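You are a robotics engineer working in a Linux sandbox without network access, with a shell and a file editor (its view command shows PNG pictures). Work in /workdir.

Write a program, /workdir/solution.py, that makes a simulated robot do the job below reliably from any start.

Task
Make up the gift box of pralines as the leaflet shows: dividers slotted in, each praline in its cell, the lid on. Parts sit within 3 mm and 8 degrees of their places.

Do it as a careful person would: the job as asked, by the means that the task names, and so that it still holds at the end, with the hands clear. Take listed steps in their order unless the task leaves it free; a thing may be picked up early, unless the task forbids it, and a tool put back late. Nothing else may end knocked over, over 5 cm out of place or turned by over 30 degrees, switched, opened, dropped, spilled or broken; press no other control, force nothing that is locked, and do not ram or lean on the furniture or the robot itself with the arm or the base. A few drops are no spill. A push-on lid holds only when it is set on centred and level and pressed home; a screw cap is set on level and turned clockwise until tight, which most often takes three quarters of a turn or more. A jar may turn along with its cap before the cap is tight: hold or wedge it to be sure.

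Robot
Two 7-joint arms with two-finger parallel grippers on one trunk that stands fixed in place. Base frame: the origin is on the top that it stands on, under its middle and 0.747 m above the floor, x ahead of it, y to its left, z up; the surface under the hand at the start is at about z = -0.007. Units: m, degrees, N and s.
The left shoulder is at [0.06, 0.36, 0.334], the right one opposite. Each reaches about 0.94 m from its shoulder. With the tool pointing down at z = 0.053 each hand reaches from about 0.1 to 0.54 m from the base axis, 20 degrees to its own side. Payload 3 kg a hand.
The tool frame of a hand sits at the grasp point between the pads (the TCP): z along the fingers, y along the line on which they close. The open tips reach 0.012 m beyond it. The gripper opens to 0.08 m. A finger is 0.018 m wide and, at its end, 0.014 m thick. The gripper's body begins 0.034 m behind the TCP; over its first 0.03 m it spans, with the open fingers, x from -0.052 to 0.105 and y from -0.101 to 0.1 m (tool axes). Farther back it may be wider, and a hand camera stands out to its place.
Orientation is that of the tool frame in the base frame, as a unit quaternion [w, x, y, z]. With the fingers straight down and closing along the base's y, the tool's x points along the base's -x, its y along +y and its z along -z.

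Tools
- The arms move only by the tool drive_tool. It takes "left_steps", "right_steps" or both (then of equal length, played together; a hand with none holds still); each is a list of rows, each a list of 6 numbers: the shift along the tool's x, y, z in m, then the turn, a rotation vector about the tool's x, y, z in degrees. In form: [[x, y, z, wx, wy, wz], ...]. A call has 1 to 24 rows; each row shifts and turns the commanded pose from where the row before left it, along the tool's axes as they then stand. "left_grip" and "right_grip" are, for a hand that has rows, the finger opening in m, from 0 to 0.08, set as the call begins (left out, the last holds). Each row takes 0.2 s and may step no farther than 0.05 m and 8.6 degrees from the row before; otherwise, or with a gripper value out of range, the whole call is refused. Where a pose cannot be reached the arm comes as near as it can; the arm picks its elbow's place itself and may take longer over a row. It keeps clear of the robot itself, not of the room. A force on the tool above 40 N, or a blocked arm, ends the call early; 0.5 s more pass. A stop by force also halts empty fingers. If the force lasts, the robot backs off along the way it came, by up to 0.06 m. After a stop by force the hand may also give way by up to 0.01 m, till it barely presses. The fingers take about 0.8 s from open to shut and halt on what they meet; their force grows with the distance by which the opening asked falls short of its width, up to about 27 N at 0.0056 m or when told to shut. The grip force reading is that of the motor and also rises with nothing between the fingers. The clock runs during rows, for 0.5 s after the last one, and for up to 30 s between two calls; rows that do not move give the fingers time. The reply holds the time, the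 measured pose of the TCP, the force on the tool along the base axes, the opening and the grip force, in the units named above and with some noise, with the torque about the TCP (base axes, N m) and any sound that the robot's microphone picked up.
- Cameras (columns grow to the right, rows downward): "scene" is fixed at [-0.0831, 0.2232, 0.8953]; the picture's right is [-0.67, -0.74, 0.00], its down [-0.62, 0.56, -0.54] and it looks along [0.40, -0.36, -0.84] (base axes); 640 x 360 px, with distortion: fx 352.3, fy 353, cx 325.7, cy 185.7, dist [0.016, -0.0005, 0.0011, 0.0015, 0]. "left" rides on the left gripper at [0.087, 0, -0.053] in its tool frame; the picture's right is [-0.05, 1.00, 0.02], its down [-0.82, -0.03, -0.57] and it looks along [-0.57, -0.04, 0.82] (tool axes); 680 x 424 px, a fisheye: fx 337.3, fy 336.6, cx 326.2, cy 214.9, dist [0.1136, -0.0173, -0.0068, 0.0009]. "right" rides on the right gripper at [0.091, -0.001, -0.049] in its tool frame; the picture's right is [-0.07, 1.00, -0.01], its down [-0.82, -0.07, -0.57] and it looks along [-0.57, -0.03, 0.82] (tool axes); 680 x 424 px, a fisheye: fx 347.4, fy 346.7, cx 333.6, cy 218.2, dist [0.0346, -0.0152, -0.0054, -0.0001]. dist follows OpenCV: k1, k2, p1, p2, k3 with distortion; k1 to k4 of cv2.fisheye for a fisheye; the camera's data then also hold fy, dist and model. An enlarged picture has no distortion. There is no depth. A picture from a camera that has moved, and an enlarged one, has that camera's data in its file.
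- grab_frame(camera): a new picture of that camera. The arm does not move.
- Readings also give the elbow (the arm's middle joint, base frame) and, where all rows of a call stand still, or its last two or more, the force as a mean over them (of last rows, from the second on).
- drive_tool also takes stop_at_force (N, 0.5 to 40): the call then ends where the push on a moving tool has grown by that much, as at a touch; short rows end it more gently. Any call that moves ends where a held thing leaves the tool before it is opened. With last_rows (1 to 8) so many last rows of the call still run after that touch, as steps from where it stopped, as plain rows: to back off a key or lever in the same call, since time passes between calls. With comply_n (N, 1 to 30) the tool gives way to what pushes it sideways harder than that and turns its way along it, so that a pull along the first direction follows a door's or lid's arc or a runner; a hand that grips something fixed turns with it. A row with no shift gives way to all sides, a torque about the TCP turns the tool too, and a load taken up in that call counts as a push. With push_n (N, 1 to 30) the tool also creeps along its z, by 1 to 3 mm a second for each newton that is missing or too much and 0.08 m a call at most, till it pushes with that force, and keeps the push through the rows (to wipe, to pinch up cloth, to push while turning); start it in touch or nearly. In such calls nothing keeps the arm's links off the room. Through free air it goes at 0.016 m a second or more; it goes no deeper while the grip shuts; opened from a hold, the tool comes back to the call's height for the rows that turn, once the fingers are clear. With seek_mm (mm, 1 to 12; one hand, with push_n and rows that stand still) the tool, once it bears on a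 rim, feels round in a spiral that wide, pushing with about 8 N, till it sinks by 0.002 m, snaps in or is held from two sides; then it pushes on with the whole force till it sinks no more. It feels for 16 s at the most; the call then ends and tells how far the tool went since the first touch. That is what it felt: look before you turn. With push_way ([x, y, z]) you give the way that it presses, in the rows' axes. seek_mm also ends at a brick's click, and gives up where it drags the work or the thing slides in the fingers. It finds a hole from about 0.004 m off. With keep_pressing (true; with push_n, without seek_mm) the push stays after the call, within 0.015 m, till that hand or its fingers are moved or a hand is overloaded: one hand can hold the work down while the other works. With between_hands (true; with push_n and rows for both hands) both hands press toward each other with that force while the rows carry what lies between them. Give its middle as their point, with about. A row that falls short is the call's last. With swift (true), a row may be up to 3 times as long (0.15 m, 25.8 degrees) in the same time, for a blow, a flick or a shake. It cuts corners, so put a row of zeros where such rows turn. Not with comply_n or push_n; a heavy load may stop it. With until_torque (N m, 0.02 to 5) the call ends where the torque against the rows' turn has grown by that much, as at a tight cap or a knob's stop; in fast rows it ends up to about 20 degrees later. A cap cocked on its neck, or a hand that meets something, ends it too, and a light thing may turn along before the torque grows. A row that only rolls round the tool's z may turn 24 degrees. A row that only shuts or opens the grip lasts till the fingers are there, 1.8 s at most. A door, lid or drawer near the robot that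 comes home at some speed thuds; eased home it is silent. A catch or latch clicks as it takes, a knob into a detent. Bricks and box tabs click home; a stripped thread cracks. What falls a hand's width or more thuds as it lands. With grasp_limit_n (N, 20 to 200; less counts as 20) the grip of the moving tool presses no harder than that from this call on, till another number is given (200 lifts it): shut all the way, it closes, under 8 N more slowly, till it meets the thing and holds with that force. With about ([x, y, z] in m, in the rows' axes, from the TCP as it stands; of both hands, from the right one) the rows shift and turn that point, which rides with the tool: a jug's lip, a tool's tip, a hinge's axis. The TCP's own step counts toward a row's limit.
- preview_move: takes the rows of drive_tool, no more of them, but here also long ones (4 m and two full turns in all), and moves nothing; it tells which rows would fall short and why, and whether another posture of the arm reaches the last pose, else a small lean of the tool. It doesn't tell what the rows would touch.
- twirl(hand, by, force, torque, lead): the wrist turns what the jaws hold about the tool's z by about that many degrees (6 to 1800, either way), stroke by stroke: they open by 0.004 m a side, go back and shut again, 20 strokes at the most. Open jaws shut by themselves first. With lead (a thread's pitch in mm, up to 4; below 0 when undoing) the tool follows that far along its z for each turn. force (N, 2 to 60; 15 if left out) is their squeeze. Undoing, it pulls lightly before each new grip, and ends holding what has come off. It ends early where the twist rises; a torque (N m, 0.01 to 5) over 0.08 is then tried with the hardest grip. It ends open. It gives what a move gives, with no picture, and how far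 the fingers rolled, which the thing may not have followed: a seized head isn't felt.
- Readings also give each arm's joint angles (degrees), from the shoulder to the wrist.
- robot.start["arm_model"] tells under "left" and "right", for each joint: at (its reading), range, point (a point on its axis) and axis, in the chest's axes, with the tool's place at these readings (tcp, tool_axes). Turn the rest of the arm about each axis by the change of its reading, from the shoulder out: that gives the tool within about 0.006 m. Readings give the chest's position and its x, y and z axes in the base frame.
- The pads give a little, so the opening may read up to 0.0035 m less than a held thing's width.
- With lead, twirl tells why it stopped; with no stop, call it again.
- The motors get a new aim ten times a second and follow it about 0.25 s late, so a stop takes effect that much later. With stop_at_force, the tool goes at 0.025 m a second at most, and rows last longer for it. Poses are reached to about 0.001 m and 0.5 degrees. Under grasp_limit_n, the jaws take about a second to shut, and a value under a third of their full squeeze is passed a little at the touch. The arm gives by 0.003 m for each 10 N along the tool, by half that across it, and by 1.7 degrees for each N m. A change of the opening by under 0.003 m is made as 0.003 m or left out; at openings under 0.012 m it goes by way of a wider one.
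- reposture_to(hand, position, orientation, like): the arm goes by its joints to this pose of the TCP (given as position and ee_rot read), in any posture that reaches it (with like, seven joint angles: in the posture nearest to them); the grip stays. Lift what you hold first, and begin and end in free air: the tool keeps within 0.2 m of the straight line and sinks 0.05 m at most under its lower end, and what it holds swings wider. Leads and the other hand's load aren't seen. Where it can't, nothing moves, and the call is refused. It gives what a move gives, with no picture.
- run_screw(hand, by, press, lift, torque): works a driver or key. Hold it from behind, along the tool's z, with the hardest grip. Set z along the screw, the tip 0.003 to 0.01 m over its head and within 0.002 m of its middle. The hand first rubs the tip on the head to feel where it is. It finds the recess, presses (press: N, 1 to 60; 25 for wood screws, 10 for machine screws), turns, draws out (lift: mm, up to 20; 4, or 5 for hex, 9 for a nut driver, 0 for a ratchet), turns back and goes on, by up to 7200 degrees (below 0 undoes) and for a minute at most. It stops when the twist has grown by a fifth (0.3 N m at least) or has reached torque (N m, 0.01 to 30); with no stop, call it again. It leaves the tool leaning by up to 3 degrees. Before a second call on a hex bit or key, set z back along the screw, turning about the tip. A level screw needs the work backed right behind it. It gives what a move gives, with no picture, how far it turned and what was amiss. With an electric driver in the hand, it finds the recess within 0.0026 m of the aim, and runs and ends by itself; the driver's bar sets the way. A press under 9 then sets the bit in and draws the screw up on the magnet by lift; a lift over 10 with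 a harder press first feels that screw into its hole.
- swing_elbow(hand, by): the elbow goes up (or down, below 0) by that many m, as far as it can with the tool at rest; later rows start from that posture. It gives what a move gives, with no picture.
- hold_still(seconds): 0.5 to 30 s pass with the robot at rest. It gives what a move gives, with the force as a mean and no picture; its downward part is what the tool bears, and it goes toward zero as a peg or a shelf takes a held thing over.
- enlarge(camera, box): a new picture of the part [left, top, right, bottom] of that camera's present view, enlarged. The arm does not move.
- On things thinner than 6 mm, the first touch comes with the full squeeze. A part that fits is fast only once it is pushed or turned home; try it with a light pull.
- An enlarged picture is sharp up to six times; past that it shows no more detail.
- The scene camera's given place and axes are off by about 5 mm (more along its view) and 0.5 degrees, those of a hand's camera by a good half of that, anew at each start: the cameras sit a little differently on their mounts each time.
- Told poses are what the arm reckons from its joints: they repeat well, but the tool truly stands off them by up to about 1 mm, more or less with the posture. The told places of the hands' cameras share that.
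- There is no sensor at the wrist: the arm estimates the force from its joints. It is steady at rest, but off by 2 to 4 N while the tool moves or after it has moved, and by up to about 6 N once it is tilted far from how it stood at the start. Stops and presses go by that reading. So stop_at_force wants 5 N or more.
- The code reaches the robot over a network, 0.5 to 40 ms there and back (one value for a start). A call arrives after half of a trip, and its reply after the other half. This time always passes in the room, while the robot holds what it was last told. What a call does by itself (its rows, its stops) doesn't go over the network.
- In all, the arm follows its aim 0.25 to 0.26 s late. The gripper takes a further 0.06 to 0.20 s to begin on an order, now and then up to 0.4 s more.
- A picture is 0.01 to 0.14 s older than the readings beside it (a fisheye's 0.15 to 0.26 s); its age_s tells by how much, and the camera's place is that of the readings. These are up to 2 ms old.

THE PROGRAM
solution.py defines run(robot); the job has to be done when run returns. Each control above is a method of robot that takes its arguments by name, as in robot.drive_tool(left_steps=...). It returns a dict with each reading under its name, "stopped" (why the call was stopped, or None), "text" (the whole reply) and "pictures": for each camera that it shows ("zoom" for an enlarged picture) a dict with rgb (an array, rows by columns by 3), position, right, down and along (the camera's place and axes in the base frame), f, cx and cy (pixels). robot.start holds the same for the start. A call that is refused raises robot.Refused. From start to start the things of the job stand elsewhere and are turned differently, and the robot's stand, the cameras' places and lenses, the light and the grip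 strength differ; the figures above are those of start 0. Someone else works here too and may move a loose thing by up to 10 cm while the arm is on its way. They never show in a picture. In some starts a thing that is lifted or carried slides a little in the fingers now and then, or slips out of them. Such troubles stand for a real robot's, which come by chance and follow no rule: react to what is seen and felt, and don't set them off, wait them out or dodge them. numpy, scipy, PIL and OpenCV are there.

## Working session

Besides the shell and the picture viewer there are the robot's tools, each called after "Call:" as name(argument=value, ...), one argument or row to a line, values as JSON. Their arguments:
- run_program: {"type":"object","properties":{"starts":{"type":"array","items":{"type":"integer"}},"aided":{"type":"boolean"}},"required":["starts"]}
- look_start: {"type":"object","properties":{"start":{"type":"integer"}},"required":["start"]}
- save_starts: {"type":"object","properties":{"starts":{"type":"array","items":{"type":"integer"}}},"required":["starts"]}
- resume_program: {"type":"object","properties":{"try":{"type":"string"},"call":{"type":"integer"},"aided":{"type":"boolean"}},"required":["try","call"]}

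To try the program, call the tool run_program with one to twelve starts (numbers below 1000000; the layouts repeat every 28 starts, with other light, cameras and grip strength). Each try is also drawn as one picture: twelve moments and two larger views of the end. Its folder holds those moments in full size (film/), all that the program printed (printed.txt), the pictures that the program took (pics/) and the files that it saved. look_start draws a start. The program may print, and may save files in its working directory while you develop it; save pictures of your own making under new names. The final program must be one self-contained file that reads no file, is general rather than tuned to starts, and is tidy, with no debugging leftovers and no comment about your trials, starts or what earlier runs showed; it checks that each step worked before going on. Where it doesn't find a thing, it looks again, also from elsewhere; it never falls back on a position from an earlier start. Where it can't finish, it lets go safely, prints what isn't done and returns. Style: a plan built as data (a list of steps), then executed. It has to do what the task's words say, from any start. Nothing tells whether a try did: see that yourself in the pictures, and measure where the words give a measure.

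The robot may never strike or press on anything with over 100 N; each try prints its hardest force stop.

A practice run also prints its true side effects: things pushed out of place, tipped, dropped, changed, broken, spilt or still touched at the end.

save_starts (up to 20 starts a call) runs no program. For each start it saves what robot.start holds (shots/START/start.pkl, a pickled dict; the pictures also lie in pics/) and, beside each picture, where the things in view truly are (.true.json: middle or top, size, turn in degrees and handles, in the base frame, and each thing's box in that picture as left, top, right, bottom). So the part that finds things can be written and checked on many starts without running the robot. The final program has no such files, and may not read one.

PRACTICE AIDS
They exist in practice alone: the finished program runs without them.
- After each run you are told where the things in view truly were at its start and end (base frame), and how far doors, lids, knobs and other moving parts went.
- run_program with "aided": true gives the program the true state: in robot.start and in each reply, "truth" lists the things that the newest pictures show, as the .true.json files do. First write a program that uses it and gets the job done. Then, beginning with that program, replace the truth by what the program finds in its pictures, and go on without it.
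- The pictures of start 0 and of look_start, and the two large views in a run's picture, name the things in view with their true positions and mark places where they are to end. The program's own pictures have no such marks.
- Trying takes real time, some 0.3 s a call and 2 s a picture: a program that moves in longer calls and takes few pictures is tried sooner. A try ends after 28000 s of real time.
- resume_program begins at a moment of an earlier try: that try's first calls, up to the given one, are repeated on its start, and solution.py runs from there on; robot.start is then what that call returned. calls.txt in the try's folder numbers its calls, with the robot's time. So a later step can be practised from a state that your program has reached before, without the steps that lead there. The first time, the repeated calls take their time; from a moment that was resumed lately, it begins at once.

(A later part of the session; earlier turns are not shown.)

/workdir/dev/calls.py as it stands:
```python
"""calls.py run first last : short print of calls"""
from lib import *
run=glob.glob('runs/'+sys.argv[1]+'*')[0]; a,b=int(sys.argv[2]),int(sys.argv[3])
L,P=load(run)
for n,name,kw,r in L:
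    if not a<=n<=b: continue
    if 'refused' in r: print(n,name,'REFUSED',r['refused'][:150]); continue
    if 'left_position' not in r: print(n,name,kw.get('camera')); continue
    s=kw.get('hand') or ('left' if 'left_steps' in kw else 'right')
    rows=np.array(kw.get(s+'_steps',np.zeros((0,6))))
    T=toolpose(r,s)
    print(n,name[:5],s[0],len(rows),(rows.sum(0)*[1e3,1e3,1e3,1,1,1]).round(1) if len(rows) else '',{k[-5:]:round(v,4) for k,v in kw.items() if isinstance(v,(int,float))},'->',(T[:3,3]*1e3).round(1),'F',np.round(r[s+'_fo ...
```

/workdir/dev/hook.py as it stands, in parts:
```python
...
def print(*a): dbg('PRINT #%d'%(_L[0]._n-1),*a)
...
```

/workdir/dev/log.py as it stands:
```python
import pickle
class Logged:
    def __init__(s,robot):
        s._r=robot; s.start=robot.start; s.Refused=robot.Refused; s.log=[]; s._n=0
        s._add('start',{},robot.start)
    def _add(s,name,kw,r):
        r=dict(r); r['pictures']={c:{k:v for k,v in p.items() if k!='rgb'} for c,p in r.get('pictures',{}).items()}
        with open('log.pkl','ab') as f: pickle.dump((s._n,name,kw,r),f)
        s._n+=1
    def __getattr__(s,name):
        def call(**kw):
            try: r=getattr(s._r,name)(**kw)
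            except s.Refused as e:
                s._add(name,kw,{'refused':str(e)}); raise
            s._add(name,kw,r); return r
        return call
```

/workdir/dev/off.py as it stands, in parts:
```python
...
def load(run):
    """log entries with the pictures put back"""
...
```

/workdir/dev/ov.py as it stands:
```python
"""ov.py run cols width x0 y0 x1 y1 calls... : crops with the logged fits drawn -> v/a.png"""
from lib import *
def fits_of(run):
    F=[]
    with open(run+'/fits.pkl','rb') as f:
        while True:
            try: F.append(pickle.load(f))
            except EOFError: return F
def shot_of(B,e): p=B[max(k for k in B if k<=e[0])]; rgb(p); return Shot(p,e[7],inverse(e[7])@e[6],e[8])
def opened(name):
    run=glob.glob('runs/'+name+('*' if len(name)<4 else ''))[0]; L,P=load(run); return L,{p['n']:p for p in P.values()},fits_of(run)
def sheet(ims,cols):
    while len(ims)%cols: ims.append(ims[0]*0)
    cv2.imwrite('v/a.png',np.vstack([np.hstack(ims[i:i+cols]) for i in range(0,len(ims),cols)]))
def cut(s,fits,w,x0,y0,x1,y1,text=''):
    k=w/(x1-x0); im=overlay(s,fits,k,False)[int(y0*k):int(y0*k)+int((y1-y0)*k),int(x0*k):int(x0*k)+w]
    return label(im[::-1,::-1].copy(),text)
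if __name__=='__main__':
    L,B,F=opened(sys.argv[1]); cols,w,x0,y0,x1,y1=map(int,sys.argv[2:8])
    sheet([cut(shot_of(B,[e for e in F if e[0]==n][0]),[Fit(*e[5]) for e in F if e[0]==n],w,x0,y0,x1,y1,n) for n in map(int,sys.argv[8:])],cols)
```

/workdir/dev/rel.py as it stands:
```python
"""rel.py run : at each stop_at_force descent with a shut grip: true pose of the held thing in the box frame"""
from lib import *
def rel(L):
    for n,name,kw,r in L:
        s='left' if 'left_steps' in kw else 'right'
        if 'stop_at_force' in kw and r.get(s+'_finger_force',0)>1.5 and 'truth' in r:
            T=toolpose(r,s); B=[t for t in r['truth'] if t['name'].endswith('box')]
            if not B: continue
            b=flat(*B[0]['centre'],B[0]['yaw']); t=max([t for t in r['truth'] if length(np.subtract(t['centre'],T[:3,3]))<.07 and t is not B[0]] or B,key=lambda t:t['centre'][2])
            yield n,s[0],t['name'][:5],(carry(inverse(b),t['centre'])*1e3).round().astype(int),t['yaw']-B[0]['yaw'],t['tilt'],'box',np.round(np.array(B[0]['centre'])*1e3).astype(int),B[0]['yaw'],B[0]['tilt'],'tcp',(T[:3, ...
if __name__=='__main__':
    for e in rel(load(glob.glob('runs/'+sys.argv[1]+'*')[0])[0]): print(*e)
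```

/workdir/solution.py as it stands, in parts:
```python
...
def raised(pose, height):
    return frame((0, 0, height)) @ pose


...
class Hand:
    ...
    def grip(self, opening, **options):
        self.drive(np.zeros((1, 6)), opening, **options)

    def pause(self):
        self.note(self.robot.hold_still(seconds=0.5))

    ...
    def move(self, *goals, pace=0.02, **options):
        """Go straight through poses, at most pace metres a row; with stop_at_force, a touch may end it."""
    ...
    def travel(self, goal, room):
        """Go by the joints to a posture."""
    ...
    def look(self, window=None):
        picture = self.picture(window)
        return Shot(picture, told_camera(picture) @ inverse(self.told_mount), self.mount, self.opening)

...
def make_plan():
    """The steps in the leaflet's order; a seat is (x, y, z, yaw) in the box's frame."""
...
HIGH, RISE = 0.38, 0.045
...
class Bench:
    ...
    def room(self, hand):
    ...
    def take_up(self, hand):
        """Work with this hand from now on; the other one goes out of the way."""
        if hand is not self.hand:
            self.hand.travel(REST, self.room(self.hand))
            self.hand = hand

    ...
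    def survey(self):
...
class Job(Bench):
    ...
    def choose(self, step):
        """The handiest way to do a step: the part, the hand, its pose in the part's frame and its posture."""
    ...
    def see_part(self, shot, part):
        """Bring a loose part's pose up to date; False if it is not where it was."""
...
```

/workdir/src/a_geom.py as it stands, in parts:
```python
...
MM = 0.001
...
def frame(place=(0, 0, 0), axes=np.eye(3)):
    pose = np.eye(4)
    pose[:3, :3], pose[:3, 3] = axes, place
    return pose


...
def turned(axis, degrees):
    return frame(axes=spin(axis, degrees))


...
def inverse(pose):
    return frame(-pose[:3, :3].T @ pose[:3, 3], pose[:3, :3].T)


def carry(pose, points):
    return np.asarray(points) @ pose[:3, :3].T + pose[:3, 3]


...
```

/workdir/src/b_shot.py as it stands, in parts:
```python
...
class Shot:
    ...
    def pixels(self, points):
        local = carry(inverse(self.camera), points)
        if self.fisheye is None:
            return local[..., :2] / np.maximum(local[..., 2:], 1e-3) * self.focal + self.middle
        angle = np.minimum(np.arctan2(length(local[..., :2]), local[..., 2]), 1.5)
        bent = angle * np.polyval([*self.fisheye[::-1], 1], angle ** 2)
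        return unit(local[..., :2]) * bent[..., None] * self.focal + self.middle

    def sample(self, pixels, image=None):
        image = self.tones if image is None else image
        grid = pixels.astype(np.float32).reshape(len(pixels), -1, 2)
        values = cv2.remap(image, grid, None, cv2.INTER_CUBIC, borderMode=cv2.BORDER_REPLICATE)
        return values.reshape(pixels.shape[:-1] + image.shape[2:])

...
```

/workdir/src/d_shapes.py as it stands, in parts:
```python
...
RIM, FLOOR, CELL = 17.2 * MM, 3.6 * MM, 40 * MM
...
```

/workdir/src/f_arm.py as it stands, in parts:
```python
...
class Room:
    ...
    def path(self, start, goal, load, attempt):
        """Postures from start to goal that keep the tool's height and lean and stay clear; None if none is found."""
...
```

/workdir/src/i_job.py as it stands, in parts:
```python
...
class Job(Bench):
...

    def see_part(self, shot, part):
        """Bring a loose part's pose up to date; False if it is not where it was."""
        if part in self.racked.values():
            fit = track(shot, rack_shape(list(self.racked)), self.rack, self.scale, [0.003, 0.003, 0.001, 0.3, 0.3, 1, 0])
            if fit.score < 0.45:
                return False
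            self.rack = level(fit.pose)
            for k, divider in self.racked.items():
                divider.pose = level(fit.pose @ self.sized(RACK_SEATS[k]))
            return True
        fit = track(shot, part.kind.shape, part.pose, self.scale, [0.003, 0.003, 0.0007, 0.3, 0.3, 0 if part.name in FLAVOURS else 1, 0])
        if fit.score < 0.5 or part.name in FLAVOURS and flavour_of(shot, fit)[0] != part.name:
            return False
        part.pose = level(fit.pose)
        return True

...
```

Call:
run_program(
  starts=[27,0,3],
  aided=true,
)

```text
start 27: the program ran to its end; ended at 181 s after 146 calls; force stops 0; side effects: pb long is still touched; picture: runs/020_start27/film.png
truly, at the start (base frame, m): long praline box middle [0.298, 0.109, 0.003], turned 172.0 degrees; long gold divider middle [0.452, 0.363, 0.009], turned -90.0 degrees; short gold divider middle [0.379, 0.441, 0.009], turned -90.0 degrees; short gold divider middle [0.379, 0.402, 0.009], turned -90.0 degrees; short gold divider middle [0.379, 0.363, 0.009], turned -90.0 degrees; short gold divider middle [0.379, 0.324, 0.009], turned -90.0 degrees; short gold divider middle [0.379, 0.285, 0.009], turned -90.0 degrees; dark praline middle [0.242, -0.269, 0.012], turned -172.0 degrees; white praline middle [0.361, -0.167, 0.012], turned -74.0 degrees; cherry praline middle [0.238, -0.183, 0.012], turned 15.0 degrees; pistachio praline middle [0.355, -0.347, 0.012], turned 176.0 degrees; milk praline middle [0.242, -0.223, 0.012], turned -3.0 degrees; orange praline middle [0.323, -0.24, 0.012], turned -156.0 degrees; dark praline middle [0.305, -0.17, 0.012], turned -146.0 degrees; white praline middle [0.338, -0.297, 0.012], turned 90.0 degrees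; cherry praline middle [0.229, -0.342, 0.012], turned 23.0 degrees
truly, at the end (base frame, m): long praline box middle [0.298, 0.109, 0.003], turned 172.0 degrees; long gold divider middle [0.301, 0.108, 0.012], turned 172.0 degrees; short gold divider middle [0.379, 0.441, 0.009], turned -90.0 degrees; short gold divider middle [0.379, 0.402, 0.009], turned -90.0 degrees; short gold divider middle [0.379, 0.363, 0.009], turned -90.0 degrees; short gold divider middle [0.379, 0.324, 0.009], turned -90.0 degrees; short gold divider middle [0.379, 0.285, 0.009], turned -90.0 degrees; dark praline middle [0.242, -0.269, 0.012], turned -172.0 degrees; white praline middle [0.361, -0.167, 0.012], turned -74.0 degrees; cherry praline middle [0.238, -0.183, 0.012], turned 15.0 degrees; pistachio praline middle [0.355, -0.347, 0.012], turned 176.0 degrees; milk praline middle [0.242, -0.223, 0.012], turned -3.0 degrees; orange praline middle [0.323, -0.24, 0.012], turned -156.0 degrees; dark praline middle [0.305, -0.17, 0.012], turned -146.0 degrees; white praline middle [0.338, -0.297, 0.012], turned 90.0 degrees; cherry praline middle [0.229, -0.342, 0.012], turned 23.0 degrees
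END: Setback('gave up')

start 0: the program ran to its end; ended at 394 s after 323 calls; force stops 0; side effects: pb praline7 broken; pb short0 is still touched; picture: runs/020_start0/film.png
truly, at the start (base frame, m): long praline box middle [0.217, -0.178, 0.001], turned -150.0 degrees; long gold divider middle [0.267, 0.132, 0.007], turned -82.0 degrees; short gold divider middle [0.183, 0.201, 0.007], turned -82.0 degrees; short gold divider middle [0.188, 0.161, 0.007], turned -82.0 degrees; short gold divider middle [0.194, 0.122, 0.007], turned -82.0 degrees; short gold divider middle [0.199, 0.083, 0.007], turned -82.0 degrees; short gold divider middle [0.205, 0.044, 0.007], turned -82.0 degrees; dark praline middle [0.41, -0.453, 0.01], turned -1.0 degrees; white praline middle [0.374, -0.546, 0.01], turned 64.0 degrees; cherry praline middle [0.411, -0.496, 0.01], turned 139.0 degrees; pistachio praline middle [0.469, -0.386, 0.01], turned -80.0 degrees; milk praline middle [0.348, -0.377, 0.01], turned -45.0 degrees; orange praline middle [0.396, -0.41, 0.01], turned 72.0 degrees; dark praline middle [0.492, -0.492, 0.01], turned -128.0 degrees; white praline middle [0.457, -0.45, 0.01], turned 145.0 degrees; cherry praline middle [0.359, -0.493, 0.01], turned 165.0 degrees
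truly, at the end (base frame, m): long praline box middle [0.224, -0.182, 0.001], turned -151.0 degrees; long gold divider middle [0.224, -0.182, 0.003], turned 29.0 degrees; short gold divider middle [0.297, -0.141, 0.003], turned 29.0 degrees; short gold divider middle [0.26, -0.161, 0.003], turned 30.0 degrees; short gold divider middle [0.224, -0.182, 0.003], turned 29.0 degrees; short gold divider middle [0.152, -0.222, 0.003], turned 29.0 degrees; short gold divider middle [0.188, -0.202, 0.003], turned -151.0 degrees; white praline middle [0.374, -0.546, 0.01], turned 64.0 degrees; pistachio praline middle [0.469, -0.386, 0.01], turned -80.0 degrees; blue box lid middle [0.563, 0.05, 0.021], turned 179.0 degrees; divider rack middle [0.216, 0.125, -0.001], turned -81.0 degrees; steel praline tray middle [0.419, -0.476, -0.003], turned -91.0 degrees; praline box leaflet middle [0.662, -0.319, 0.116], turned -79.0 degrees
END: RuntimeError('dropped')

start 3: the program ran to its end; ended at 468 s after 415 calls; force stops 0; side effects: none; picture: runs/020_start3/film.png
truly, at the start (base frame, m): long praline box middle [0.264, -0.167, 0.002], turned 92.0 degrees; long gold divider middle [0.227, 0.182, 0.008], turned -74.0 degrees; short gold divider middle [0.134, 0.237, 0.008], turned -74.0 degrees; short gold divider middle [0.145, 0.199, 0.008], turned -74.0 degrees; short gold divider middle [0.156, 0.161, 0.008], turned -74.0 degrees; short gold divider middle [0.167, 0.123, 0.008], turned -74.0 degrees; short gold divider middle [0.179, 0.085, 0.008], turned -74.0 degrees; dark praline middle [0.438, -0.534, 0.01], turned 77.0 degrees; white praline middle [0.38, -0.411, 0.01], turned 16.0 degrees; cherry praline middle [0.373, -0.509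, 0.01], turned 168.0 degrees; pistachio praline middle [0.323, -0.446, 0.01], turned -180.0 degrees; milk praline middle [0.432, -0.376, 0.01], turned 89.0 degrees; orange praline middle [0.388, -0.368, 0.01], turned -101.0 degrees; dark praline middle [0.394, -0.558, 0.01], turned -66.0 degrees; white praline middle [0.459, -0.457, 0.01], turned -95.0 degrees; cherry praline middle [0.338, -0.383, 0.01], turned 134.0 degrees
truly, at the end (base frame, m): long praline box middle [0.261, -0.166, 0.002], turned 91.0 degrees; long gold divider middle [0.261, -0.166, 0.004], turned 91.0 degrees; short gold divider middle [0.133, 0.238, 0.008], turned -74.0 degrees; short gold divider middle [0.144, 0.199, 0.008], turned -74.0 degrees; short gold divider middle [0.262, -0.166, 0.004], turned -89.0 degrees; short gold divider middle [0.262, -0.207, 0.004], turned -88.0 degrees; short gold divider middle [0.263, -0.249, 0.004], turned -88.0 degrees; dark praline middle [0.438, -0.534, 0.01], turned 77.0 degrees; white praline middle [0.38, -0.411, 0.01], turned 16.0 degrees; cherry praline middle [0.373, -0.509, 0.01], turned 168.0 degrees; pistachio praline middle [0.323, -0.446, 0.01], turned -180.0 degrees; milk praline middle [0.432, -0.376, 0.01], turned 89.0 degrees; orange praline middle [0.388, -0.368, 0.01], turned -101.0 degrees; dark praline middle [0.394, -0.558, 0.01], turned -66.0 degrees; white praline middle [0.459, -0.457, 0.01], turned -95.0 degrees; cherry praline middle [0.338, -0.383, 0.01], turned 134.0 degrees
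END: Setback('gave up')
```

```bash
cd /workdir; for s in 27 0 3; do echo == $s; grep '!!' runs/020_start$s/dbg.txt | cut -c1-110; python dev/rel.py 020_start$s | cut -c1-100; done | head -c 4500
```

```text
== 27
!! #58 place: the long divider did not go down into its place
!! #83 place: the long divider did not go down into its place
!! #110 place: the long divider did not go down into its place
!! #139 place: the long divider did not go down into its place
57 l long  [-4 -1 18] 0.0 0 box [298 109   3] 172.0 0 tcp [360.7  99.9  30. ]
58 l long  [-3  1  9] 0.0 3 box [298 109   3] 172.0 0 tcp [359.6  99.9  24.1]
83 l long  [-3  1  9] 0.0 3 box [298 109   3] 172.0 0 tcp [359.9  99.5  25.2]
110 l long  [-3  1  9] 0.0 3 box [298 109   3] 172.0 0 tcp [360.5  99.2  26.7]
139 l long  [-3  0  9] 0.0 3 box [298 109   3] 172.0 0 tcp [360.2  99.9  28.6]
== 0
!! #63 pick: the fingers missed the long divider
!! #92 pick: the fingers missed the long divider
!! #292 pick: stopped in row 1 (right hand): the held thing left the tool; the commanded pose is now the measu
!! #315 place: the white slipped out
131 l long  [0 0 0] 0.0 0 box [ 218 -177    1] -150.0 0 tcp [ 303.6 -128.3   15.4]
162 l short [83  0  2] 179.0 0 box [ 218 -178    1] -150.0 0 tcp [ 136.1 -200.8   16. ]
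186 l short [42 -1  3] -1.0 1 box [ 220 -179    1] -149.0 0 tcp [ 174.9 -185.2   15.2]
215 l short [0 1 3] 180.0 1 box [ 221 -180    1] -150.0 0 tcp [ 212.6 -165.    14.4]
243 l short [-41   1   3] 180.0 1 box [ 223 -181    1] -150.0 0 tcp [ 250.2 -143.9   13.5]
270 l short [-84   0   3] 181.0 0 box [ 224 -182    1] -151.0 0 tcp [ 287.9 -124.4   14.8]
== 3
!! #86 place: the long divider did not go down into its place
!! #119 place: the long divider did not go down into its place
!! #246 pick: no way was found for the right arm
!! #285 pick: no way was found for the right arm
!! #343 pick: no way was found for the left arm
!! #408 pick: no way was found for the left arm
86 r long  [ 2  0 10] 0.0 2 box [ 264 -167    2] 92.0 0 tcp [ 260.2 -102.8   25. ]
119 r long  [1 0 9] 0.0 2 box [ 264 -166    2] 92.0 0 tcp [ 261.7 -102.9   25.1]
149 r long  [0 0 2] 0.0 0 box [ 264 -166    2] 92.0 0 tcp [ 261.5 -102.    16.3]
177 r short [-83  -1   3] -179.0 2 box [ 263 -166    2] 91.0 0 tcp [ 285.  -249.    16.8]
201 r short [-42   1   3] -179.0 1 box [ 262 -166    2] 91.0 0 tcp [ 283.6 -207.1   16.2]
223 r short [ 0  2 15] -180.0 2 box [ 262 -166    2] 91.0 0 tcp [ 287.1 -166.1   31.8]
224 r long  [0 0 2] 0.0 0 box [ 261 -166    2] 91.0 0 tcp [ 289.1 -165.7   17.5]
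```

```bash
cd /workdir; python dev/calls.py 020_start27 53 59 | cut -c1-130; grep '#5[46] \|#8[01] \|#79 ' runs/020_start27/dbg.txt | cut -c1-150; python dev/ov.py 020_start27 2 680 0 0 680 424 54 56 
```

```text
53 drive l 3 [  6.3 -13.9   4.2  -0.2   0.1  -0.1] {} -> [358.3 100.   61. ] F [ 0. -1. -0.] o 0.0024  
54 grab_frame left
55 drive l 4 [-0.8  0.  20.8 -0.  -3.7 -0.1] {} -> [358.  100.   39.6] F [0. 1. 0.] o 0.0024  
56 grab_frame left
57 drive l 13 [ 2.6  0.  10.4  0.   2.7  0.4] {'force': 7} -> [360.7  99.9  30. ] F [-1.  1. -0.] o 0.0024  
58 drive l 12 [-2.2 -0.  14.5 -0.   2.8  0. ] {'force': 7} -> [359.6  99.9  24.1] F [-0. -0.  2.] o 0.0024 stopped in row 8 (left 
59 hold_ r 0  {'conds': 0.5} -> [ 397.7 -596.4  360.8] F [-3.  0.  1.] o 0.0799  
   #54 see_held p [358.7  99.4  59.9] yaw -8.51 tilt [-1.36  0.53] s 1.0232 score 0.83 share 0.30 doubt [0.31 0.1  0.65 0.1  0.7  0.12]
   #54 see_box p [297.4 108.2  -5.8] yaw -8.29 tilt [-0.08  0.07] s 1.0232 score 0.93 share 0.57 doubt [0.08 0.09 0.18 0.27 0.11 0.07]
   #56 see_held p [358.  100.4  37.9] yaw -8.15 tilt [-5.25  0.77] s 1.0232 score 0.75 share 0.30 doubt [0.3  0.1  0.66 0.1  0.71 0.12]
   #56 see_box p [297.2 108.6  -5.9] yaw -8.29 tilt [-0.04  0.03] s 1.0232 score 0.91 share 0.49 doubt [0.07 0.1  0.19 0.24 0.12 0.07]
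   #80 see_held p [359.   99.7  60.1] yaw -8.15 tilt [-0.24  0.28] s 1.0232 score 0.80 share 0.30 doubt [0.3  0.1  0.66 0.1  0.71 0.12]
   #80 see_box p [297.  108.3  -5.8] yaw -8.29 tilt [-0.02  0.07] s 1.0232 score 0.92 share 0.54 doubt [0.08 0.1  0.23 0.27 0.15 0.07]
```

View /workdir/v/a.png

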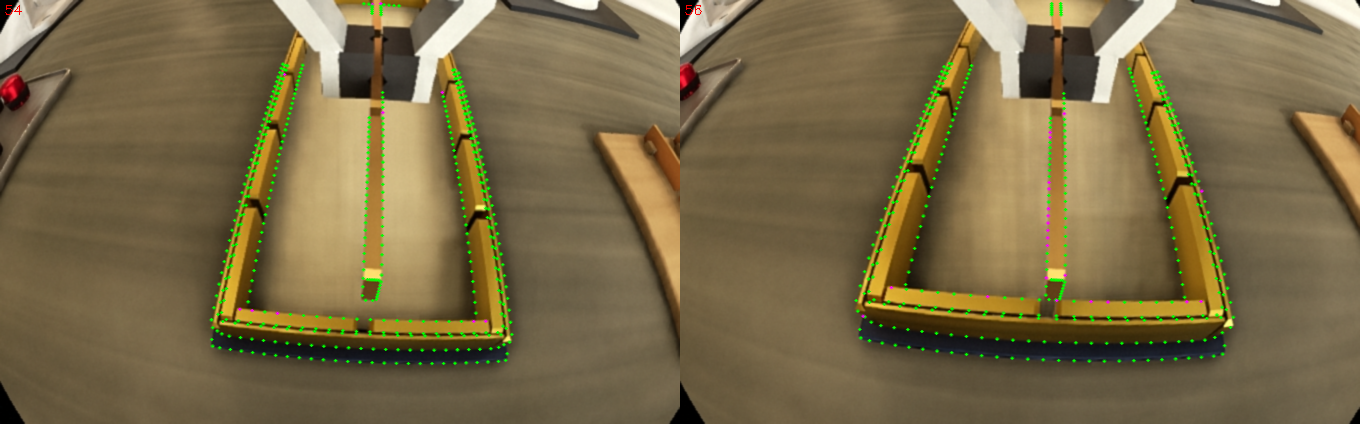

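```bash
cd /workdir; cat > dev/t_a.py <<'E'
from ov import *
L,B,F=opened('017')
ims=[]
def rect(s,pose,sc,x0,x1,y,z0,z1,k=14):
    x,z=np.meshgrid(np.arange(x0,x1,1/k),np.arange(z1,z0,-1/k))
    p=np.stack([x,np.full_like(x,y),z],-1)*MM*sc
    im=np.clip(s.sample(s.pixels(carry(pose,p)),s.smooth)*1.4,0,255).astype(np.uint8)[...,::-1].copy()
    for xx in range(x0,x1,2):
        for zz in range(z0,z1+1,2): cv2.circle(im,((xx-x0)*k,(z1-zz)*k),2 if xx%10==0 and zz%10==0 else 1,(255,255,0),-1)
    return im
e=[e for e in F if e[0]==104 and e[1]=='see_box'][0]; s=shot_of(B,e); b=e[5][0]
b=b@turned(2,180*(carry(inverse(b),s.eye)[0]<0)); sy=np.sign(carry(inverse(b),s.eye)[1])
ims.append(rect(s,b@frame((0,0,FLOOR*1.02)),1.02,30,130,1.5*sy,-2,18))
e=[e for e in F if e[1]=='see_part'][3]; s=shot_of(B,e); print(e[0])
L,B,F=opened('020_start27')
e=[e for e in F if e[1]=='see_part'][1]; s=shot_of(B,e); r=e[5][0]
x,y=np.meshgrid(np.arange(-140,140,.2),np.arange(70,35,-.2))
im=np.clip(s.sample(s.pixels(carry(r,np.stack([x,y,x*0+14],-1)*MM*1.02)),s.smooth),0,255).astype(np.uint8)[...,::-1].copy()
for xx in range(-140,140,10): cv2.putText(im,str(xx),((xx+140)*5-10,170),0,.35,(0,0,255)); cv2.line(im,((xx+140)*5,140),((xx+140)*5,155),(0,0,255))
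ims.append(im)
cv2.imwrite('v/a.png',np.vstack(ims))
E
python dev/t_a.py; python dev/calls.py 020_start0 60 64 | cut -c1-130;  python dev/calls.py 020_start0 284 293 | cut -c1-130; python - <<'E'
import sys; sys.path.insert(0,'/workdir/dev')
from off import load
L,_=load('/workdir/runs/020_start0')
print([(n,kw.get('right_grip') and round(kw['right_grip'],4),r['right_opening'],r['right_finger_force']) for n,_,kw,r in L if 286<n<318 and 'right_opening' in r])
E
```

```text
90
60 drive l 3 [-1.6 -2.2 25.1  0.   0.   0.2] {} -> [282.9  34.5  37.7] F [ 1. -1.  1.] o 0.0206  
61 grab_frame left
62 drive l 6 [-0.   0.3 20.2  0.   0.   0.1] {'force': 7} -> [282.5  34.5  17.5] F [ 1. -2.  0.] o 0.0206  
63 drive l 1 [0. 0. 0. 0. 0. 0.] {'mit_n': 200, '_grip': 0.0} -> [282.4  34.5  17.5] F [ 0. -1.  0.] o 0.0134  
64 hold_ r 0  {'conds': 0.5} -> [ 398.1 -595.7  360.6] F [-1.  2. -1.] o 0.0799  
284 grab_frame right
285 drive r 3 [-4.9  5.  24.9 -0.   0.   0. ] {} -> [ 458.6 -450.6   45.3] F [ 1.  1. -0.] o 0.0346  
286 grab_frame right
287 drive r 6 [-4.4 -0.2 19.6 -0.   0.   0. ] {'force': 7} -> [ 458.5 -450.3   25. ] F [ 0.  1. -0.] o 0.0346  
288 drive r 1 [0. 0. 0. 0. 0. 0.] {'mit_n': 20, '_grip': 0.0302} -> [ 458.5 -450.3   24.9] F [ 0.  1. -0.] o 0.0305  
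289 drive r 1 [0. 0. 0. 0. 0. 0.] {'mit_n': 20, '_grip': 0.0267} -> [ 458.4 -450.3   24.9] F [ 0.  1. -0.] o 0.0264  
290 drive r 1 [0. 0. 0. 0. 0. 0.] {'mit_n': 20, '_grip': 0.0232} -> [ 458.6 -450.3   24.9] F [1. 1. 1.] o 0.0233  
291 hold_ r 0  {'conds': 0.5} -> [ 458.6 -450.3   25. ] F [0. 1. 1.] o 0.0202  
292 drive r 6 [  9.4   0.  -44.    0.    0.    0. ] {} -> [ 458.9 -450.1   27.2] F [ 0.  0. -0.] o 0.0202 stopped in row 1 (right 
293 hold_ r 0  {'conds': 0.5} -> [ 459.  -450.1   27.1] F [1. 0. 0.] o 0.0202  
[(287, None, 0.0346, 0.0), (288, 0.0302, 0.0305, 0.1), (289, 0.0267, 0.0264, 0.0), (290, 0.0232, 0.0233, 25.2), (291, None, 0.0202, 18.1), (292, None, 0.0202, 18.3), (293, None, 0.0202, 18.3), (294, None, 0.0233, 0.0), (295, None, 0.0233, 0.0), (296, None, 0.0233, 0.1), (297, None, 0.0233, 0.0), (298, None, 0.0233, 0.0), (299, None, 0.0233, 0.0), (301, None, 0.0233, 0.1), (302, None, 0.0233, 0.1), (305, None, 0.0233, 0.1), (306, None, 0.0233, 0.0), (307, None, 0.0233, 0.1), (308, None, 0.0233, 0.1), (309, None, 0.0233, 0.0), (310, None, 0.0233, 0.1), (311, None, 0.0233, 0.1), (313, None, 0.0233, 0.1), (315, None, 0.0233, 0.0), (316, None, 0.0233, 0.1)]
```

```bash
cd /workdir; python dev/t_a.py
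```

```text
90
```

View /workdir/v/a.png

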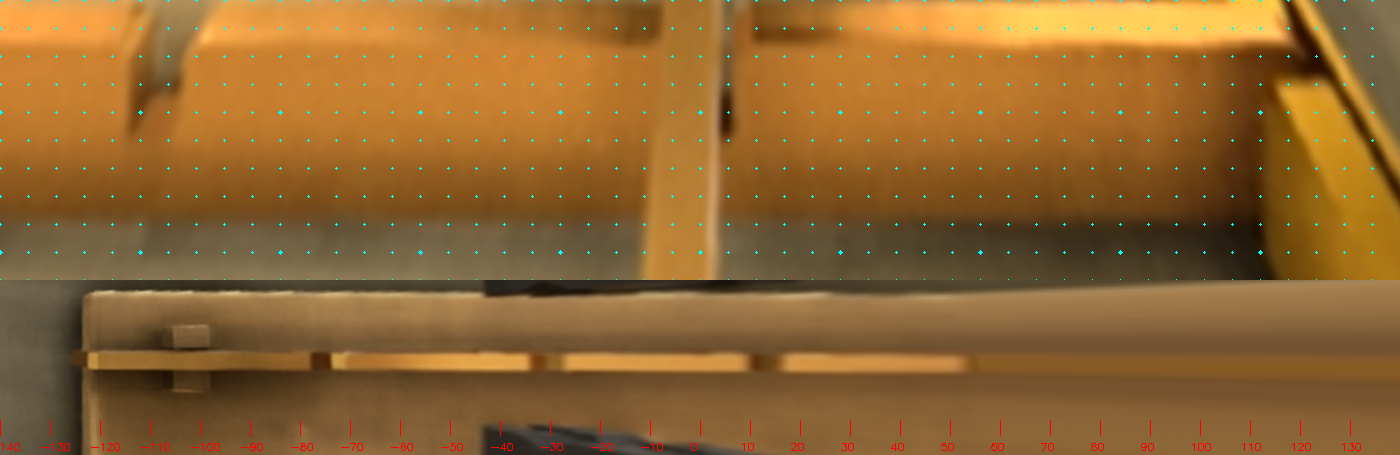

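```bash
cd /workdir; python - <<'E' | head -c 5000
import sys; sys.path.insert(0,'/workdir/dev')
from off import load
for run in ('015_start27','015_start1'):
    L,_=load('/workdir/runs/'+run); out=''
    for n,name,kw,r in L:
        for s in ('left','right'):
            if s+'_grip' in kw:
                out+=('\n' if kw[s+'_grip']>.033 else ' ')+'%.1f%s>%.1f/%.0f'%(kw[s+'_grip']*1e3,'L%d'%kw['grasp_limit_n'] if 'grasp_limit_n' in kw else '',r[s+'_opening']*1e3,r[s+'_finger_force']); side=s
            elif s+'_steps' in kw and out and r[s+'_opening']<.03: out+=' (%.1f/%.0f)'%(r[s+'_opening']*1e3,r[s+'_finger_force'])
    print(run,'\n'.join(l for l in out.split('\n') if len(l)>22))
E
```

```text
015_start27 38.0>38.1/0 0.0L200>17.7/30 (16.0/30) (16.0/30)
38.0>39.1/0 0.0L200>15.6/29 (12.2/30) (11.9/30)
38.0>38.8/0 22.0L200>23.5/5 (23.5/5) (23.5/5)
38.0>38.4/0 22.0L200>23.5/6 (23.5/6) (23.5/6)
38.0>38.8/0 0.0L20>23.5/15 (21.8/16) (21.8/16)
38.0>38.8/0 0.0L200>25.8/29 (25.8/30) (26.2/30)
38.0>39.1/0 0.0L200>25.8/30 (25.8/30) (26.2/30)
38.0>39.1/0 23.3L200>24.1/2 (24.1/3) (24.1/3)
38.0>39.1/0 23.3L200>24.1/3 (24.1/3) (24.1/3)
38.0>39.1/0 0.0L20>22.1/18 (21.8/16) (21.8/16)
38.0>38.8/0 0.0L20>22.4/16 (22.1/16) (21.8/17)
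015_start1 38.0>37.7/0 22.4L200>22.3/22 (23.0/0) (23.0/0)
38.0>38.9/0 22.4L200>20.6/3 (22.3/0) (22.3/0)
38.0>39.3/0 0.0L20>20.6/17 (17.0/17) (17.0/18)
38.0>38.9/0 0.0L200>12.2/41 (9.5/42) (9.5/42)
38.0>38.6/0 0.0L200>12.2/41 (9.9/42) (9.9/42)
38.0>38.8/0 21.1L200>23.1/10 (23.1/10) (23.1/11)
38.0>36.2/0 21.1L200>23.3/11 (23.5/12) (23.1/12)
38.0>36.2/0 0.0L20>20.6/15 (15.3/17) (15.3/18)
38.0>36.4/0 0.0L20>21.1/17 (18.9/18) (18.9/17)
38.0>38.9/0 0.0L200>12.6/42 (10.5/42) (10.5/42)
```

```bash
cd /workdir; ls dev/probe*; python - <<'E' | head -c 3500
import sys; sys.path.insert(0,'/workdir/dev')
from off import load
for run in ('016_start27','016_start1'):
    L,_=load('/workdir/runs/'+run); out=''
    for n,name,kw,r in L:
        for s in ('left','right'):
            if s+'_grip' in kw:
                out+=('\n' if kw[s+'_grip']>.033 else ' ')+'%.1f%s>%.1f/%.0f'%(kw[s+'_grip']*1e3,'L%d'%kw['grasp_limit_n'] if 'grasp_limit_n' in kw else '',r[s+'_opening']*1e3,r[s+'_finger_force']); side=s
            elif (s+'_steps' in kw or name=='hold_still') and out and r[s+'_opening']<.04: out+=' (%.1f/%.0f)'%(r[s+'_opening']*1e3,r[s+'_finger_force'])
    print(run,'\n'.join(l for l in out.split('\n') if len(l)>22))
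E
tail -45 runs/016_start1/solution.py | head -c 1800; cat runs/020_start0/calls.txt | sed -n 288,293p | cut -c1-200
```

```text
dev/probe_body.py
dev/probe_fine.py
dev/probe_grip.py
dev/probe_play.py
016_start27 
016_start1 

# ======== dev hooks
import pickle, time, traceback
_DBG=open('dbg.txt','w')
def dbg(*a): print(*a,file=_DBG,flush=True)
def _ps(f): return 'p %s yaw %.2f tilt %s s %.4f score %.2f share %.2f doubt %s'%((f.pose[:3,3]*1000).round(1),yaw_of(f.pose),np.degrees(f.pose[:2,2]).round(2),f.scale,f.score,f.share,(f.doubt*[1e3,1e3,1e3,1,1,1,100]).round(2)[:6])
np.set_printoptions(suppress=True,linewidth=200,precision=4)
_track,_run,_L=track,run,[None]
def track(shot,shape,pose,scale,slack,screens=()):
    import sys
    f=_track(shot,shape,pose,scale,slack,screens); fr=sys._getframe(1)
    while fr.f_code.co_name in ('<genexpr>','<listcomp>','best_of'): fr=fr.f_back
    who=fr.f_code.co_name
    if not who.startswith('find_') or who=='find_box':
        dbg('   #%d'%(_L[0]._n-1),who,_ps(f))
        with open('fits.pkl','ab') as o: pickle.dump((_L[0]._n-1,who,pose,scale,slack,tuple(f),shot.camera,shot.tool,shot.opening),o)
    return f
def _wrap(cls,name):
    old=getattr(cls,name)
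    def new(self,*a,**k):
        dbg('#%d %s %s'%(_L[0]._n,name,' '.join(x.name for x in a if isinstance(x,(Step,Part)))),'cpu %.0f'%time.process_time())
        try: r=old(self,*a,**k)
        except Setback as e:
            dbg('!! #%d %s: %s'%(_L[0]._n-1,name,e)); raise
        if name=='survey': dbg('scale %.4f table %.4f'%(self.scale,self.table),'leaflet',_ps(self.leaflet),[p.name[:2] for p in self.loose])
        if name=='choose': dbg('   ',r[1].side,r[0].pose[:3,3],'lean %.0f'%np.degrees(np.arcsin(r[2][2,0])),r[3].round())
        return r
    setattr(cls,name,new)
for _n in ('survey','pick','place','choose','recover','find_box','find_dividers','find_lid','find_pralines','stand_up','search_for','regrip','hand_over'):
    if hasattr(Job,_n): _wrap(Job,_n)
def run(robot):
    _L[0]=robot=Logged288 356.3 s drive_tool
289 357.6 s drive_tool
290 358.8 s drive_tool
291 359.9 s hold_still
292 360.3 s drive_tool
293 361.3 s hold_still
```

```bash
cd /workdir
cat > dev/probe_grip2.py <<'E'

def run(robot):
    robot=Logged(robot); job=Job(robot); job.survey(); out=open('grip.txt','w')
    P={'A':(4.3,.8,-2.7),'B':(5,1.5,-2),'C':(-2.5,),'D':(2.5,-.9),'E':(3,-.5,-4)}
    for i,step in enumerate(make_plan()[6:18][::-1]):
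        try:
            part,hand,grasp,posture=job.choose(step); job.take_up(hand); g=part.kind.gape*job.scale; w=part.kind.width*job.scale
            hand.grip(g); hand.travel(posture,job.room(hand))
            for rise in (RISE,.02):
                hand.move(raised(part.pose@grasp,rise)); job.see_part(hand.look(),part)
            hand.move(part.pose@grasp,pace=.005,stop_at_force=7)
            line='%s %s w%.1f'%(step.name[:3],hand.side[0],w*1e3)
            for k in ('DBACE','CABDE','ACDBE')[i%3]:
                for d in P[k]: hand.grip(w+d*MM)
                line+=' %s %.1f/%.0f'%(k,(hand.opening-w)*1e3,hand.squeeze); f=hand.squeeze
                hand.pause(); line+=',%.1f/%.0f'%((hand.opening-w)*1e3,hand.squeeze); f=max(f,hand.squeeze)
                hand.grip(g)
                if f>15: break
            print(line,file=out,flush=True)
            hand.move(raised(hand.aim,RISE)); part.name='x'
        except Setback as e: print(e,file=out)
E
cat src/*.py dev/log.py dev/probe_grip2.py > solution.py; python -m pyflakes solution.py
```

```text
python3.13: No module named pyflakes
```

Call:
run_program(
  starts=[9,1],
  aided=true,
)

```text
start 9: the program ran to its end; ended at 335 s after 314 calls; force stops 0; side effects: pb praline0 broken; pb praline1 broken; pb praline4 broken; pb praline5 broken; pb praline6 broken; pb praline7 broken; picture: runs/021_start9/film.png
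truly, at the start (base frame, m): long praline box middle [0.282, 0.018, 0.002], turned -170.0 degrees; long gold divider middle [0.328, 0.24, 0.007], turned -84.0 degrees; short gold divider middle [0.249, 0.31, 0.007], turned -84.0 degrees; short gold divider middle [0.253, 0.272, 0.007], turned -84.0 degrees; short gold divider middle [0.256, 0.233, 0.007], turned -84.0 degrees; short gold divider middle [0.26, 0.195, 0.007], turned -84.0 degrees; short gold divider middle [0.264, 0.157, 0.007], turned -84.0 degrees; dark praline middle [0.234, -0.144, 0.01], turned 165.0 degrees; white praline middle [0.344, -0.272, 0.01], turned 165.0 degrees; cherry praline middle [0.245, -0.328, 0.01], turned -41.0 degrees; pistachio praline middle [0.343, -0.324, 0.01], turned -162.0 degrees; milk praline middle [0.288, -0.32, 0.01], turned 61.0 degrees; orange praline middle [0.242, -0.277, 0.01], turned 104.0 degrees; dark praline middle [0.335, -0.147, 0.01], turned 96.0 degrees; white praline middle [0.283, -0.256, 0.01], turned 32.0 degrees; cherry praline middle [0.321, -0.231, 0.01], turned 16.0 degrees
truly, at the end (base frame, m): long praline box middle [0.282, 0.018, 0.002], turned -170.0 degrees; long gold divider middle [0.328, 0.24, 0.007], turned -84.0 degrees; short gold divider middle [0.249, 0.31, 0.007], turned -84.0 degrees; short gold divider middle [0.253, 0.272, 0.007], turned -84.0 degrees; short gold divider middle [0.256, 0.233, 0.007], turned -84.0 degrees; short gold divider middle [0.26, 0.195, 0.007], turned -84.0 degrees; short gold divider middle [0.264, 0.157, 0.007], turned -84.0 degrees; dark praline middle [0.234, -0.145, 0.01], turned 164.0 degrees; white praline middle [0.345, -0.272, 0.01], turned 166.0 degrees; cherry praline middle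 [0.245, -0.328, 0.01], turned -41.0 degrees; pistachio praline middle [0.344, -0.325, 0.01], turned -162.0 degrees; milk praline middle [0.289, -0.319, 0.01], turned 61.0 degrees; orange praline middle [0.242, -0.278, 0.01], turned 104.0 degrees; dark praline middle [0.335, -0.147, 0.01], turned 95.0 degrees; white praline middle [0.284, -0.256, 0.01], turned 32.0 degrees; cherry praline middle [0.322, -0.232, 0.01], turned 24.0 degrees

start 1: the program ran to its end; ended at 396 s after 344 calls; force stops 1, the hardest at 75 N; side effects: pb praline0 broken; pb praline1 broken; pb praline5 broken; pb praline6 broken; pb praline7 broken; picture: runs/021_start1/film.png
truly, at the start (base frame, m): long praline box middle [0.322, 0.211, 0.007], turned -14.0 degrees; long gold divider middle [0.369, 0.438, 0.013], turned -117.0 degrees; short gold divider middle [0.341, 0.537, 0.013], turned -117.0 degrees; short gold divider middle [0.323, 0.504, 0.013], turned -117.0 degrees; short gold divider middle [0.306, 0.47, 0.013], turned -117.0 degrees; short gold divider middle [0.289, 0.437, 0.013], turned -117.0 degrees; short gold divider middle [0.272, 0.403, 0.013], turned -117.0 degrees; dark praline middle [0.156, -0.102, 0.016], turned 83.0 degrees; white praline middle [0.134, -0.193, 0.016], turned 57.0 degrees; cherry praline middle [0.295, -0.208, 0.016], turned -122.0 degrees; pistachio praline middle [0.161, -0.164, 0.016], turned -88.0 degrees; milk praline middle [0.208, -0.147, 0.016], turned -120.0 degrees; orange praline middle [0.296, -0.073, 0.016], turned 118.0 degrees; dark praline middle [0.199, -0.191, 0.016], turned -96.0 degrees; white praline middle [0.241, -0.098, 0.016], turned 61.0 degrees; cherry praline middle [0.236, -0.039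, 0.016], turned 101.0 degrees
truly, at the end (base frame, m): long praline box middle [0.322, 0.211, 0.007], turned -14.0 degrees; long gold divider middle [0.369, 0.438, 0.013], turned -117.0 degrees; short gold divider middle [0.272, 0.403, 0.013], turned -117.0 degrees; dark praline middle [0.151, -0.103, 0.016], turned 84.0 degrees; white praline middle [0.135, -0.197, 0.016], turned 57.0 degrees; cherry praline middle [0.295, -0.208, 0.016], turned -122.0 degrees; pistachio praline middle [0.162, -0.168, 0.016], turned -88.0 degrees; milk praline middle [0.208, -0.147, 0.016], turned -120.0 degrees; orange praline middle [0.295, -0.073, 0.016], turned 118.0 degrees; dark praline middle [0.203, -0.191, 0.016], turned -96.0 degrees; white praline middle [0.238, -0.095, 0.016], turned 61.0 degrees; cherry praline middle [0.236, -0.039, 0.016], turned 102.0 degrees; pistachio praline middle [0.297, -0.121, 0.016], turned 116.0 degrees; milk praline middle [0.252, -0.185, 0.016], turned -173.0 degrees; orange praline middle [0.201, -0.044, 0.016], turned -43.0 degrees; blue box lid middle [0.546, 0.496, 0.026], turned 59.0 degrees
```

```bash
cd /workdir; cat runs/021_*/grip.txt | head -c 3500
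```

```text
mil r w24.6 D -0.6/1,-0.6/1 B -2.5/7,-2.5/7 A -1.6/4,-1.6/4 C -1.8/4,-1.8/4 E -2.8/7,-2.8/8
mil l w24.6 C -1.6/3,-1.6/3 A -1.8/3,-1.8/4 B -1.3/2,-1.3/2 D -1.0/2,-1.0/1 E -2.7/9,-2.7/9
stopped (right hand): the force on the tool passed its limit at 75 N (the readings are from after the stop); the commanded pose is now the measured one
ora r w24.6 D -0.6/1,-0.6/0 B -7.1/20,-1.8/0
che r w24.6 C -1.8/4,-1.8/4 A -1.8/4,-1.8/4 B -1.5/2,-1.5/2 D -2.2/5,-2.2/5 E -2.5/7,-2.5/7
che r w24.6 A -1.6/3,-1.6/3 C -1.8/3,-1.8/3 D -0.6/1,-0.6/1 B -2.5/6,-2.5/6 E -2.7/7,-2.7/7
pis r w24.6 D -0.6/0,-0.6/0 B -2.3/39,-2.3/39
pis l w24.6 C -1.1/6,-1.1/6 A -1.5/8,-1.5/9 B -1.1/5,-1.1/5 D -0.6/2,-0.6/2 E -1.6/12,-1.6/12
dar l w24.6 A -1.8/4,-1.8/4 C -1.8/4,-1.8/4 D -0.6/0,-0.6/1 B -7.3/18,-1.8/0
dar l w24.6 D -0.6/0,-0.6/1 B -2.3/6,-2.3/6 A -8.1/18,-3.2/0
whi l w24.6 C -3.9/34,-2.8/0
whi l w24.6 A -2.0/3,-2.0/4 C -6.4/2,-2.8/0 D -1.0/0,-1.0/0 B -1.8/0,-1.8/0 E -3.9/0,-3.9/0
mil l w25.2 D -1.8/6,-1.8/5 B -5.4/22,-2.2/0
mil l w25.2 C -3.1/0,-2.8/0 A -2.8/0,-2.8/0 B -1.8/0,-1.8/0 D -0.9/0,-0.9/0 E -4.4/6,-4.4/6
ora l w25.2 A -3.4/29,-2.8/0
ora l w25.2 D -1.8/5,-1.8/5 B -5.4/22,-2.2/0
che l w25.2 C -2.8/1,-2.8/0 A -2.8/0,-2.8/0 B -1.8/0,-1.8/0 D -0.6/0,-0.6/0 E -6.0/0,-5.0/0
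no way was found for the left arm
pis l w25.2 D -1.8/31,-1.8/30
pis l w25.2 C -1.2/5,-1.2/5 A -1.2/6,-1.2/6 B -0.9/4,-0.9/4 D -0.9/1,-0.9/1 E -1.8/14,-1.8/14
dar l w25.2 A -2.2/13,-5.4/24
dar l w25.2 D -0.6/0,-0.6/0 B -1.5/3,-1.5/4 A -4.1/27,-2.8/0
whi l w25.2 C -1.5/3,-1.5/4 A -2.2/6,-2.2/6 B -5.0/1,-1.8/0 D -0.6/0,-0.6/0 E -4.7/6,-4.7/6
whi l w25.2 A -2.2/7,-2.2/7 C -1.5/5,-1.5/4 D -1.8/5,-1.8/6 B -5.7/21,-2.2/0
```

```bash
cd /workdir; python - <<'E' | head -c 3800
import sys,glob; sys.path.insert(0,'/workdir/dev')
from off import load
for run,w in (('021_start9',24.6),('021_start1',25.2)):
    L,_=load('/workdir/runs/'+run); rows=[]
    for k,(n,name,kw,r) in enumerate(L):
        if name=='hold_still':
            _,_,kw,a=L[k-1]; s='left' if 'left_grip' in kw else 'right'; b=L[k-2][3]
            ask=kw[s+'_grip']*1e3-w; o=a[s+'_opening']*1e3-w; f=a[s+'_finger_force']
            kind='BOOST' if f>12.5 and o<ask+.6 or o<ask-2 else 'part' if o<ask and f>3 else 'no' if f>1.4 else 'none'
            rows.append((kind,round(a['t']-b['t'],1),round(ask,1)))
    import collections
    print(run)
    for kind in ('BOOST','part','no','none'): print(kind,sorted(collections.Counter((r[2],r[1]) for r in rows if r[0]==kind).items()))
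L,_=load('/workdir/runs/021_start1')
print([r['text'][-200:] for n,name,kw,r in L if r.get('left_finger_force',0)>20][:1])
E
```

```text
021_start9
BOOST [((-2.1, 0.7), 1), ((-2.1, 1.2), 2), ((-1.4, 1.1), 1), ((-1.4, 1.2), 3), ((-0.3, 1.2), 1)]
part [((-3.4, 1.2), 1), ((-3.4, 1.3), 1), ((-0.3, 1.2), 1), ((-0.3, 1.3), 2)]
no [((-3.4, 0.9), 1), ((-2.1, 0.9), 1), ((-2.1, 1.2), 1), ((-2.1, 1.3), 1), ((-1.9, 0.9), 3), ((-1.4, 1.2), 1), ((-1.4, 1.3), 1)]
none [((-3.4, 1.2), 1), ((-2.1, 1.2), 1), ((-2.1, 1.3), 1), ((-1.9, 0.9), 1), ((-1.9, 1.6), 1), ((-1.4, 1.2), 1), ((-1.4, 1.3), 1), ((-0.3, 1.2), 4), ((-0.3, 1.3), 1)]
021_start1
BOOST [((-3.3, 1.3), 1), ((-3.1, 0.9), 1), ((-3.1, 1.2), 1), ((-2.6, 1.1), 1), ((-2.6, 1.2), 1), ((-2.6, 1.4), 1)]
part [((-2.6, 0.9), 1), ((-2.6, 1.2), 1), ((-2.6, 1.3), 1), ((-1.5, 1.2), 1)]
no [((-4.6, 0.9), 2), ((-4.6, 1.0), 1), ((-4.6, 1.2), 2), ((-3.3, 1.2), 3), ((-3.3, 1.3), 4), ((-3.1, 0.9), 2), ((-3.1, 1.0), 4), ((-2.6, 0.9), 1), ((-2.6, 1.2), 2), ((-1.5, 1.3), 2)]
none [((-4.6, 1.2), 1), ((-2.6, 1.2), 1), ((-1.5, 1.2), 4), ((-1.5, 1.3), 3)]
["t joints allow a turn about the tool's z of: [180.0, -170.0]\nchest position: [-0.0, 0.0001, 0.3341]\nchest axes: [[1.0, 0.0, 0.0], [0.0, 1.0, 0.0], [0.0, 0.0, 1.0]]\nstops so far: 1, the hardest at 75 N"]
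```

```bash
cd /workdir; python - <<'E'
import sys,glob; sys.path.insert(0,'/workdir/dev')
from off import load
L,_=load('/workdir/runs/021_start1')
print([n for n,_,_,r in L if r.get('stopped')])
E
n=$(python -c "
import sys; sys.path.insert(0,'/workdir/dev')
from off import load
print([n for n,_,_,r in load('/workdir/runs/021_start1')[0] if r.get('stopped')][0])"); python dev/calls.py 021_start1 $((n-9)) $((n+2)) j | cut -c1-190; python - <<'E'
import pickle,numpy as np
np.set_printoptions(precision=3,suppress=True)
d=pickle.load(open('/workdir/dev/layouts.pkl','rb'))[1]; print(d['leaflet'][:3])
E
```

```text
[105, 121, 179, 203, 265, 292, 327]
96 drive l 1 [0. 0. 0. 0. 0. 0.] {'_grip': 0.0331} -> [ 252.5 -186.3   29.3] F [-0. -0.  0.] o 0.033  [ 53.  37.  16. 118. -21.  28.   5.]
97 drive l 4 [  0.   0. -45.   0.   0.   0.] {} -> [ 251.9 -185.9   74.6] F [-0. -0. -0.] o 0.033  [ 51.  31.  19. 120. -18.  32.   3.]
98 repos l 0  {} -> [538.6 127.9 196.1] F [ 0. -0.  0.] o 0.033  [ 16.   9.  11. 129.  -7.  44. -13.]
99 repos l 0  {} -> [489.3 499.4 315. ] F [0. 0. 1.] o 0.033  [-20. -15.   2. 137.  -1.  58. -29.]
100 repos l 0  {} -> [398.3 595.2 360.5] F [-0.  0. -1.] o 0.033  [-33. -25.  -1. 140.  -1.  65. -34.]
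101 drive r 1 [0. 0. 0. 0. 0. 0.] {'_grip': 0.0331} -> [ 397.6 -596.4  360.4] F [ 0.  0. -2.] o 0.0326  [-33. -25.  -2. 140.  -1.  65. -35.]
102 repos r 0  {} -> [ 511.6 -516.4  297.4] F [ 0. -1. -1.] o 0.0326  [-33. -10.  16. 136.  -5.  53. -37.]
103 repos r 0  {} -> [ 579.2 -368.7  229.4] F [-1. -1. -1.] o 0.0326  [-24.   2.  24. 133. -13.  42. -41.]
104 repos r 0  {} -> [ 561.6 -253.   181.1] F [ 0. -1. -0.] o 0.0326  [-42.  11.  54. 136. -25.  38. -42.]
105 repos r 0  {} -> [ 543.7 -209.6  171.1] F [ 1. -1.  0.] o 0.0326 stopped (right hand): the force on the tool passed its limit [-38.  12.  56. 137. -27.  36. -43.]
106 drive r 1 [0. 0. 0. 0. 0. 0.] {'_grip': 0.0331} -> [ 543.8 -209.7  171. ] F [ 1. -1.  0.] o 0.0326  [-38.  12.  56. 137. -27.  36. -43.]
107 repos r 0  {} -> [ 448.5 -109.3  128.8] F [-0. -1.  1.] o 0.0326  [ -3.   9.  35. 146. -17.  26. -53.]
[[-0.004  1.    -0.008  0.525]
 [-1.    -0.004 -0.001  0.028]
 [-0.001  0.008  1.     0.003]]
```

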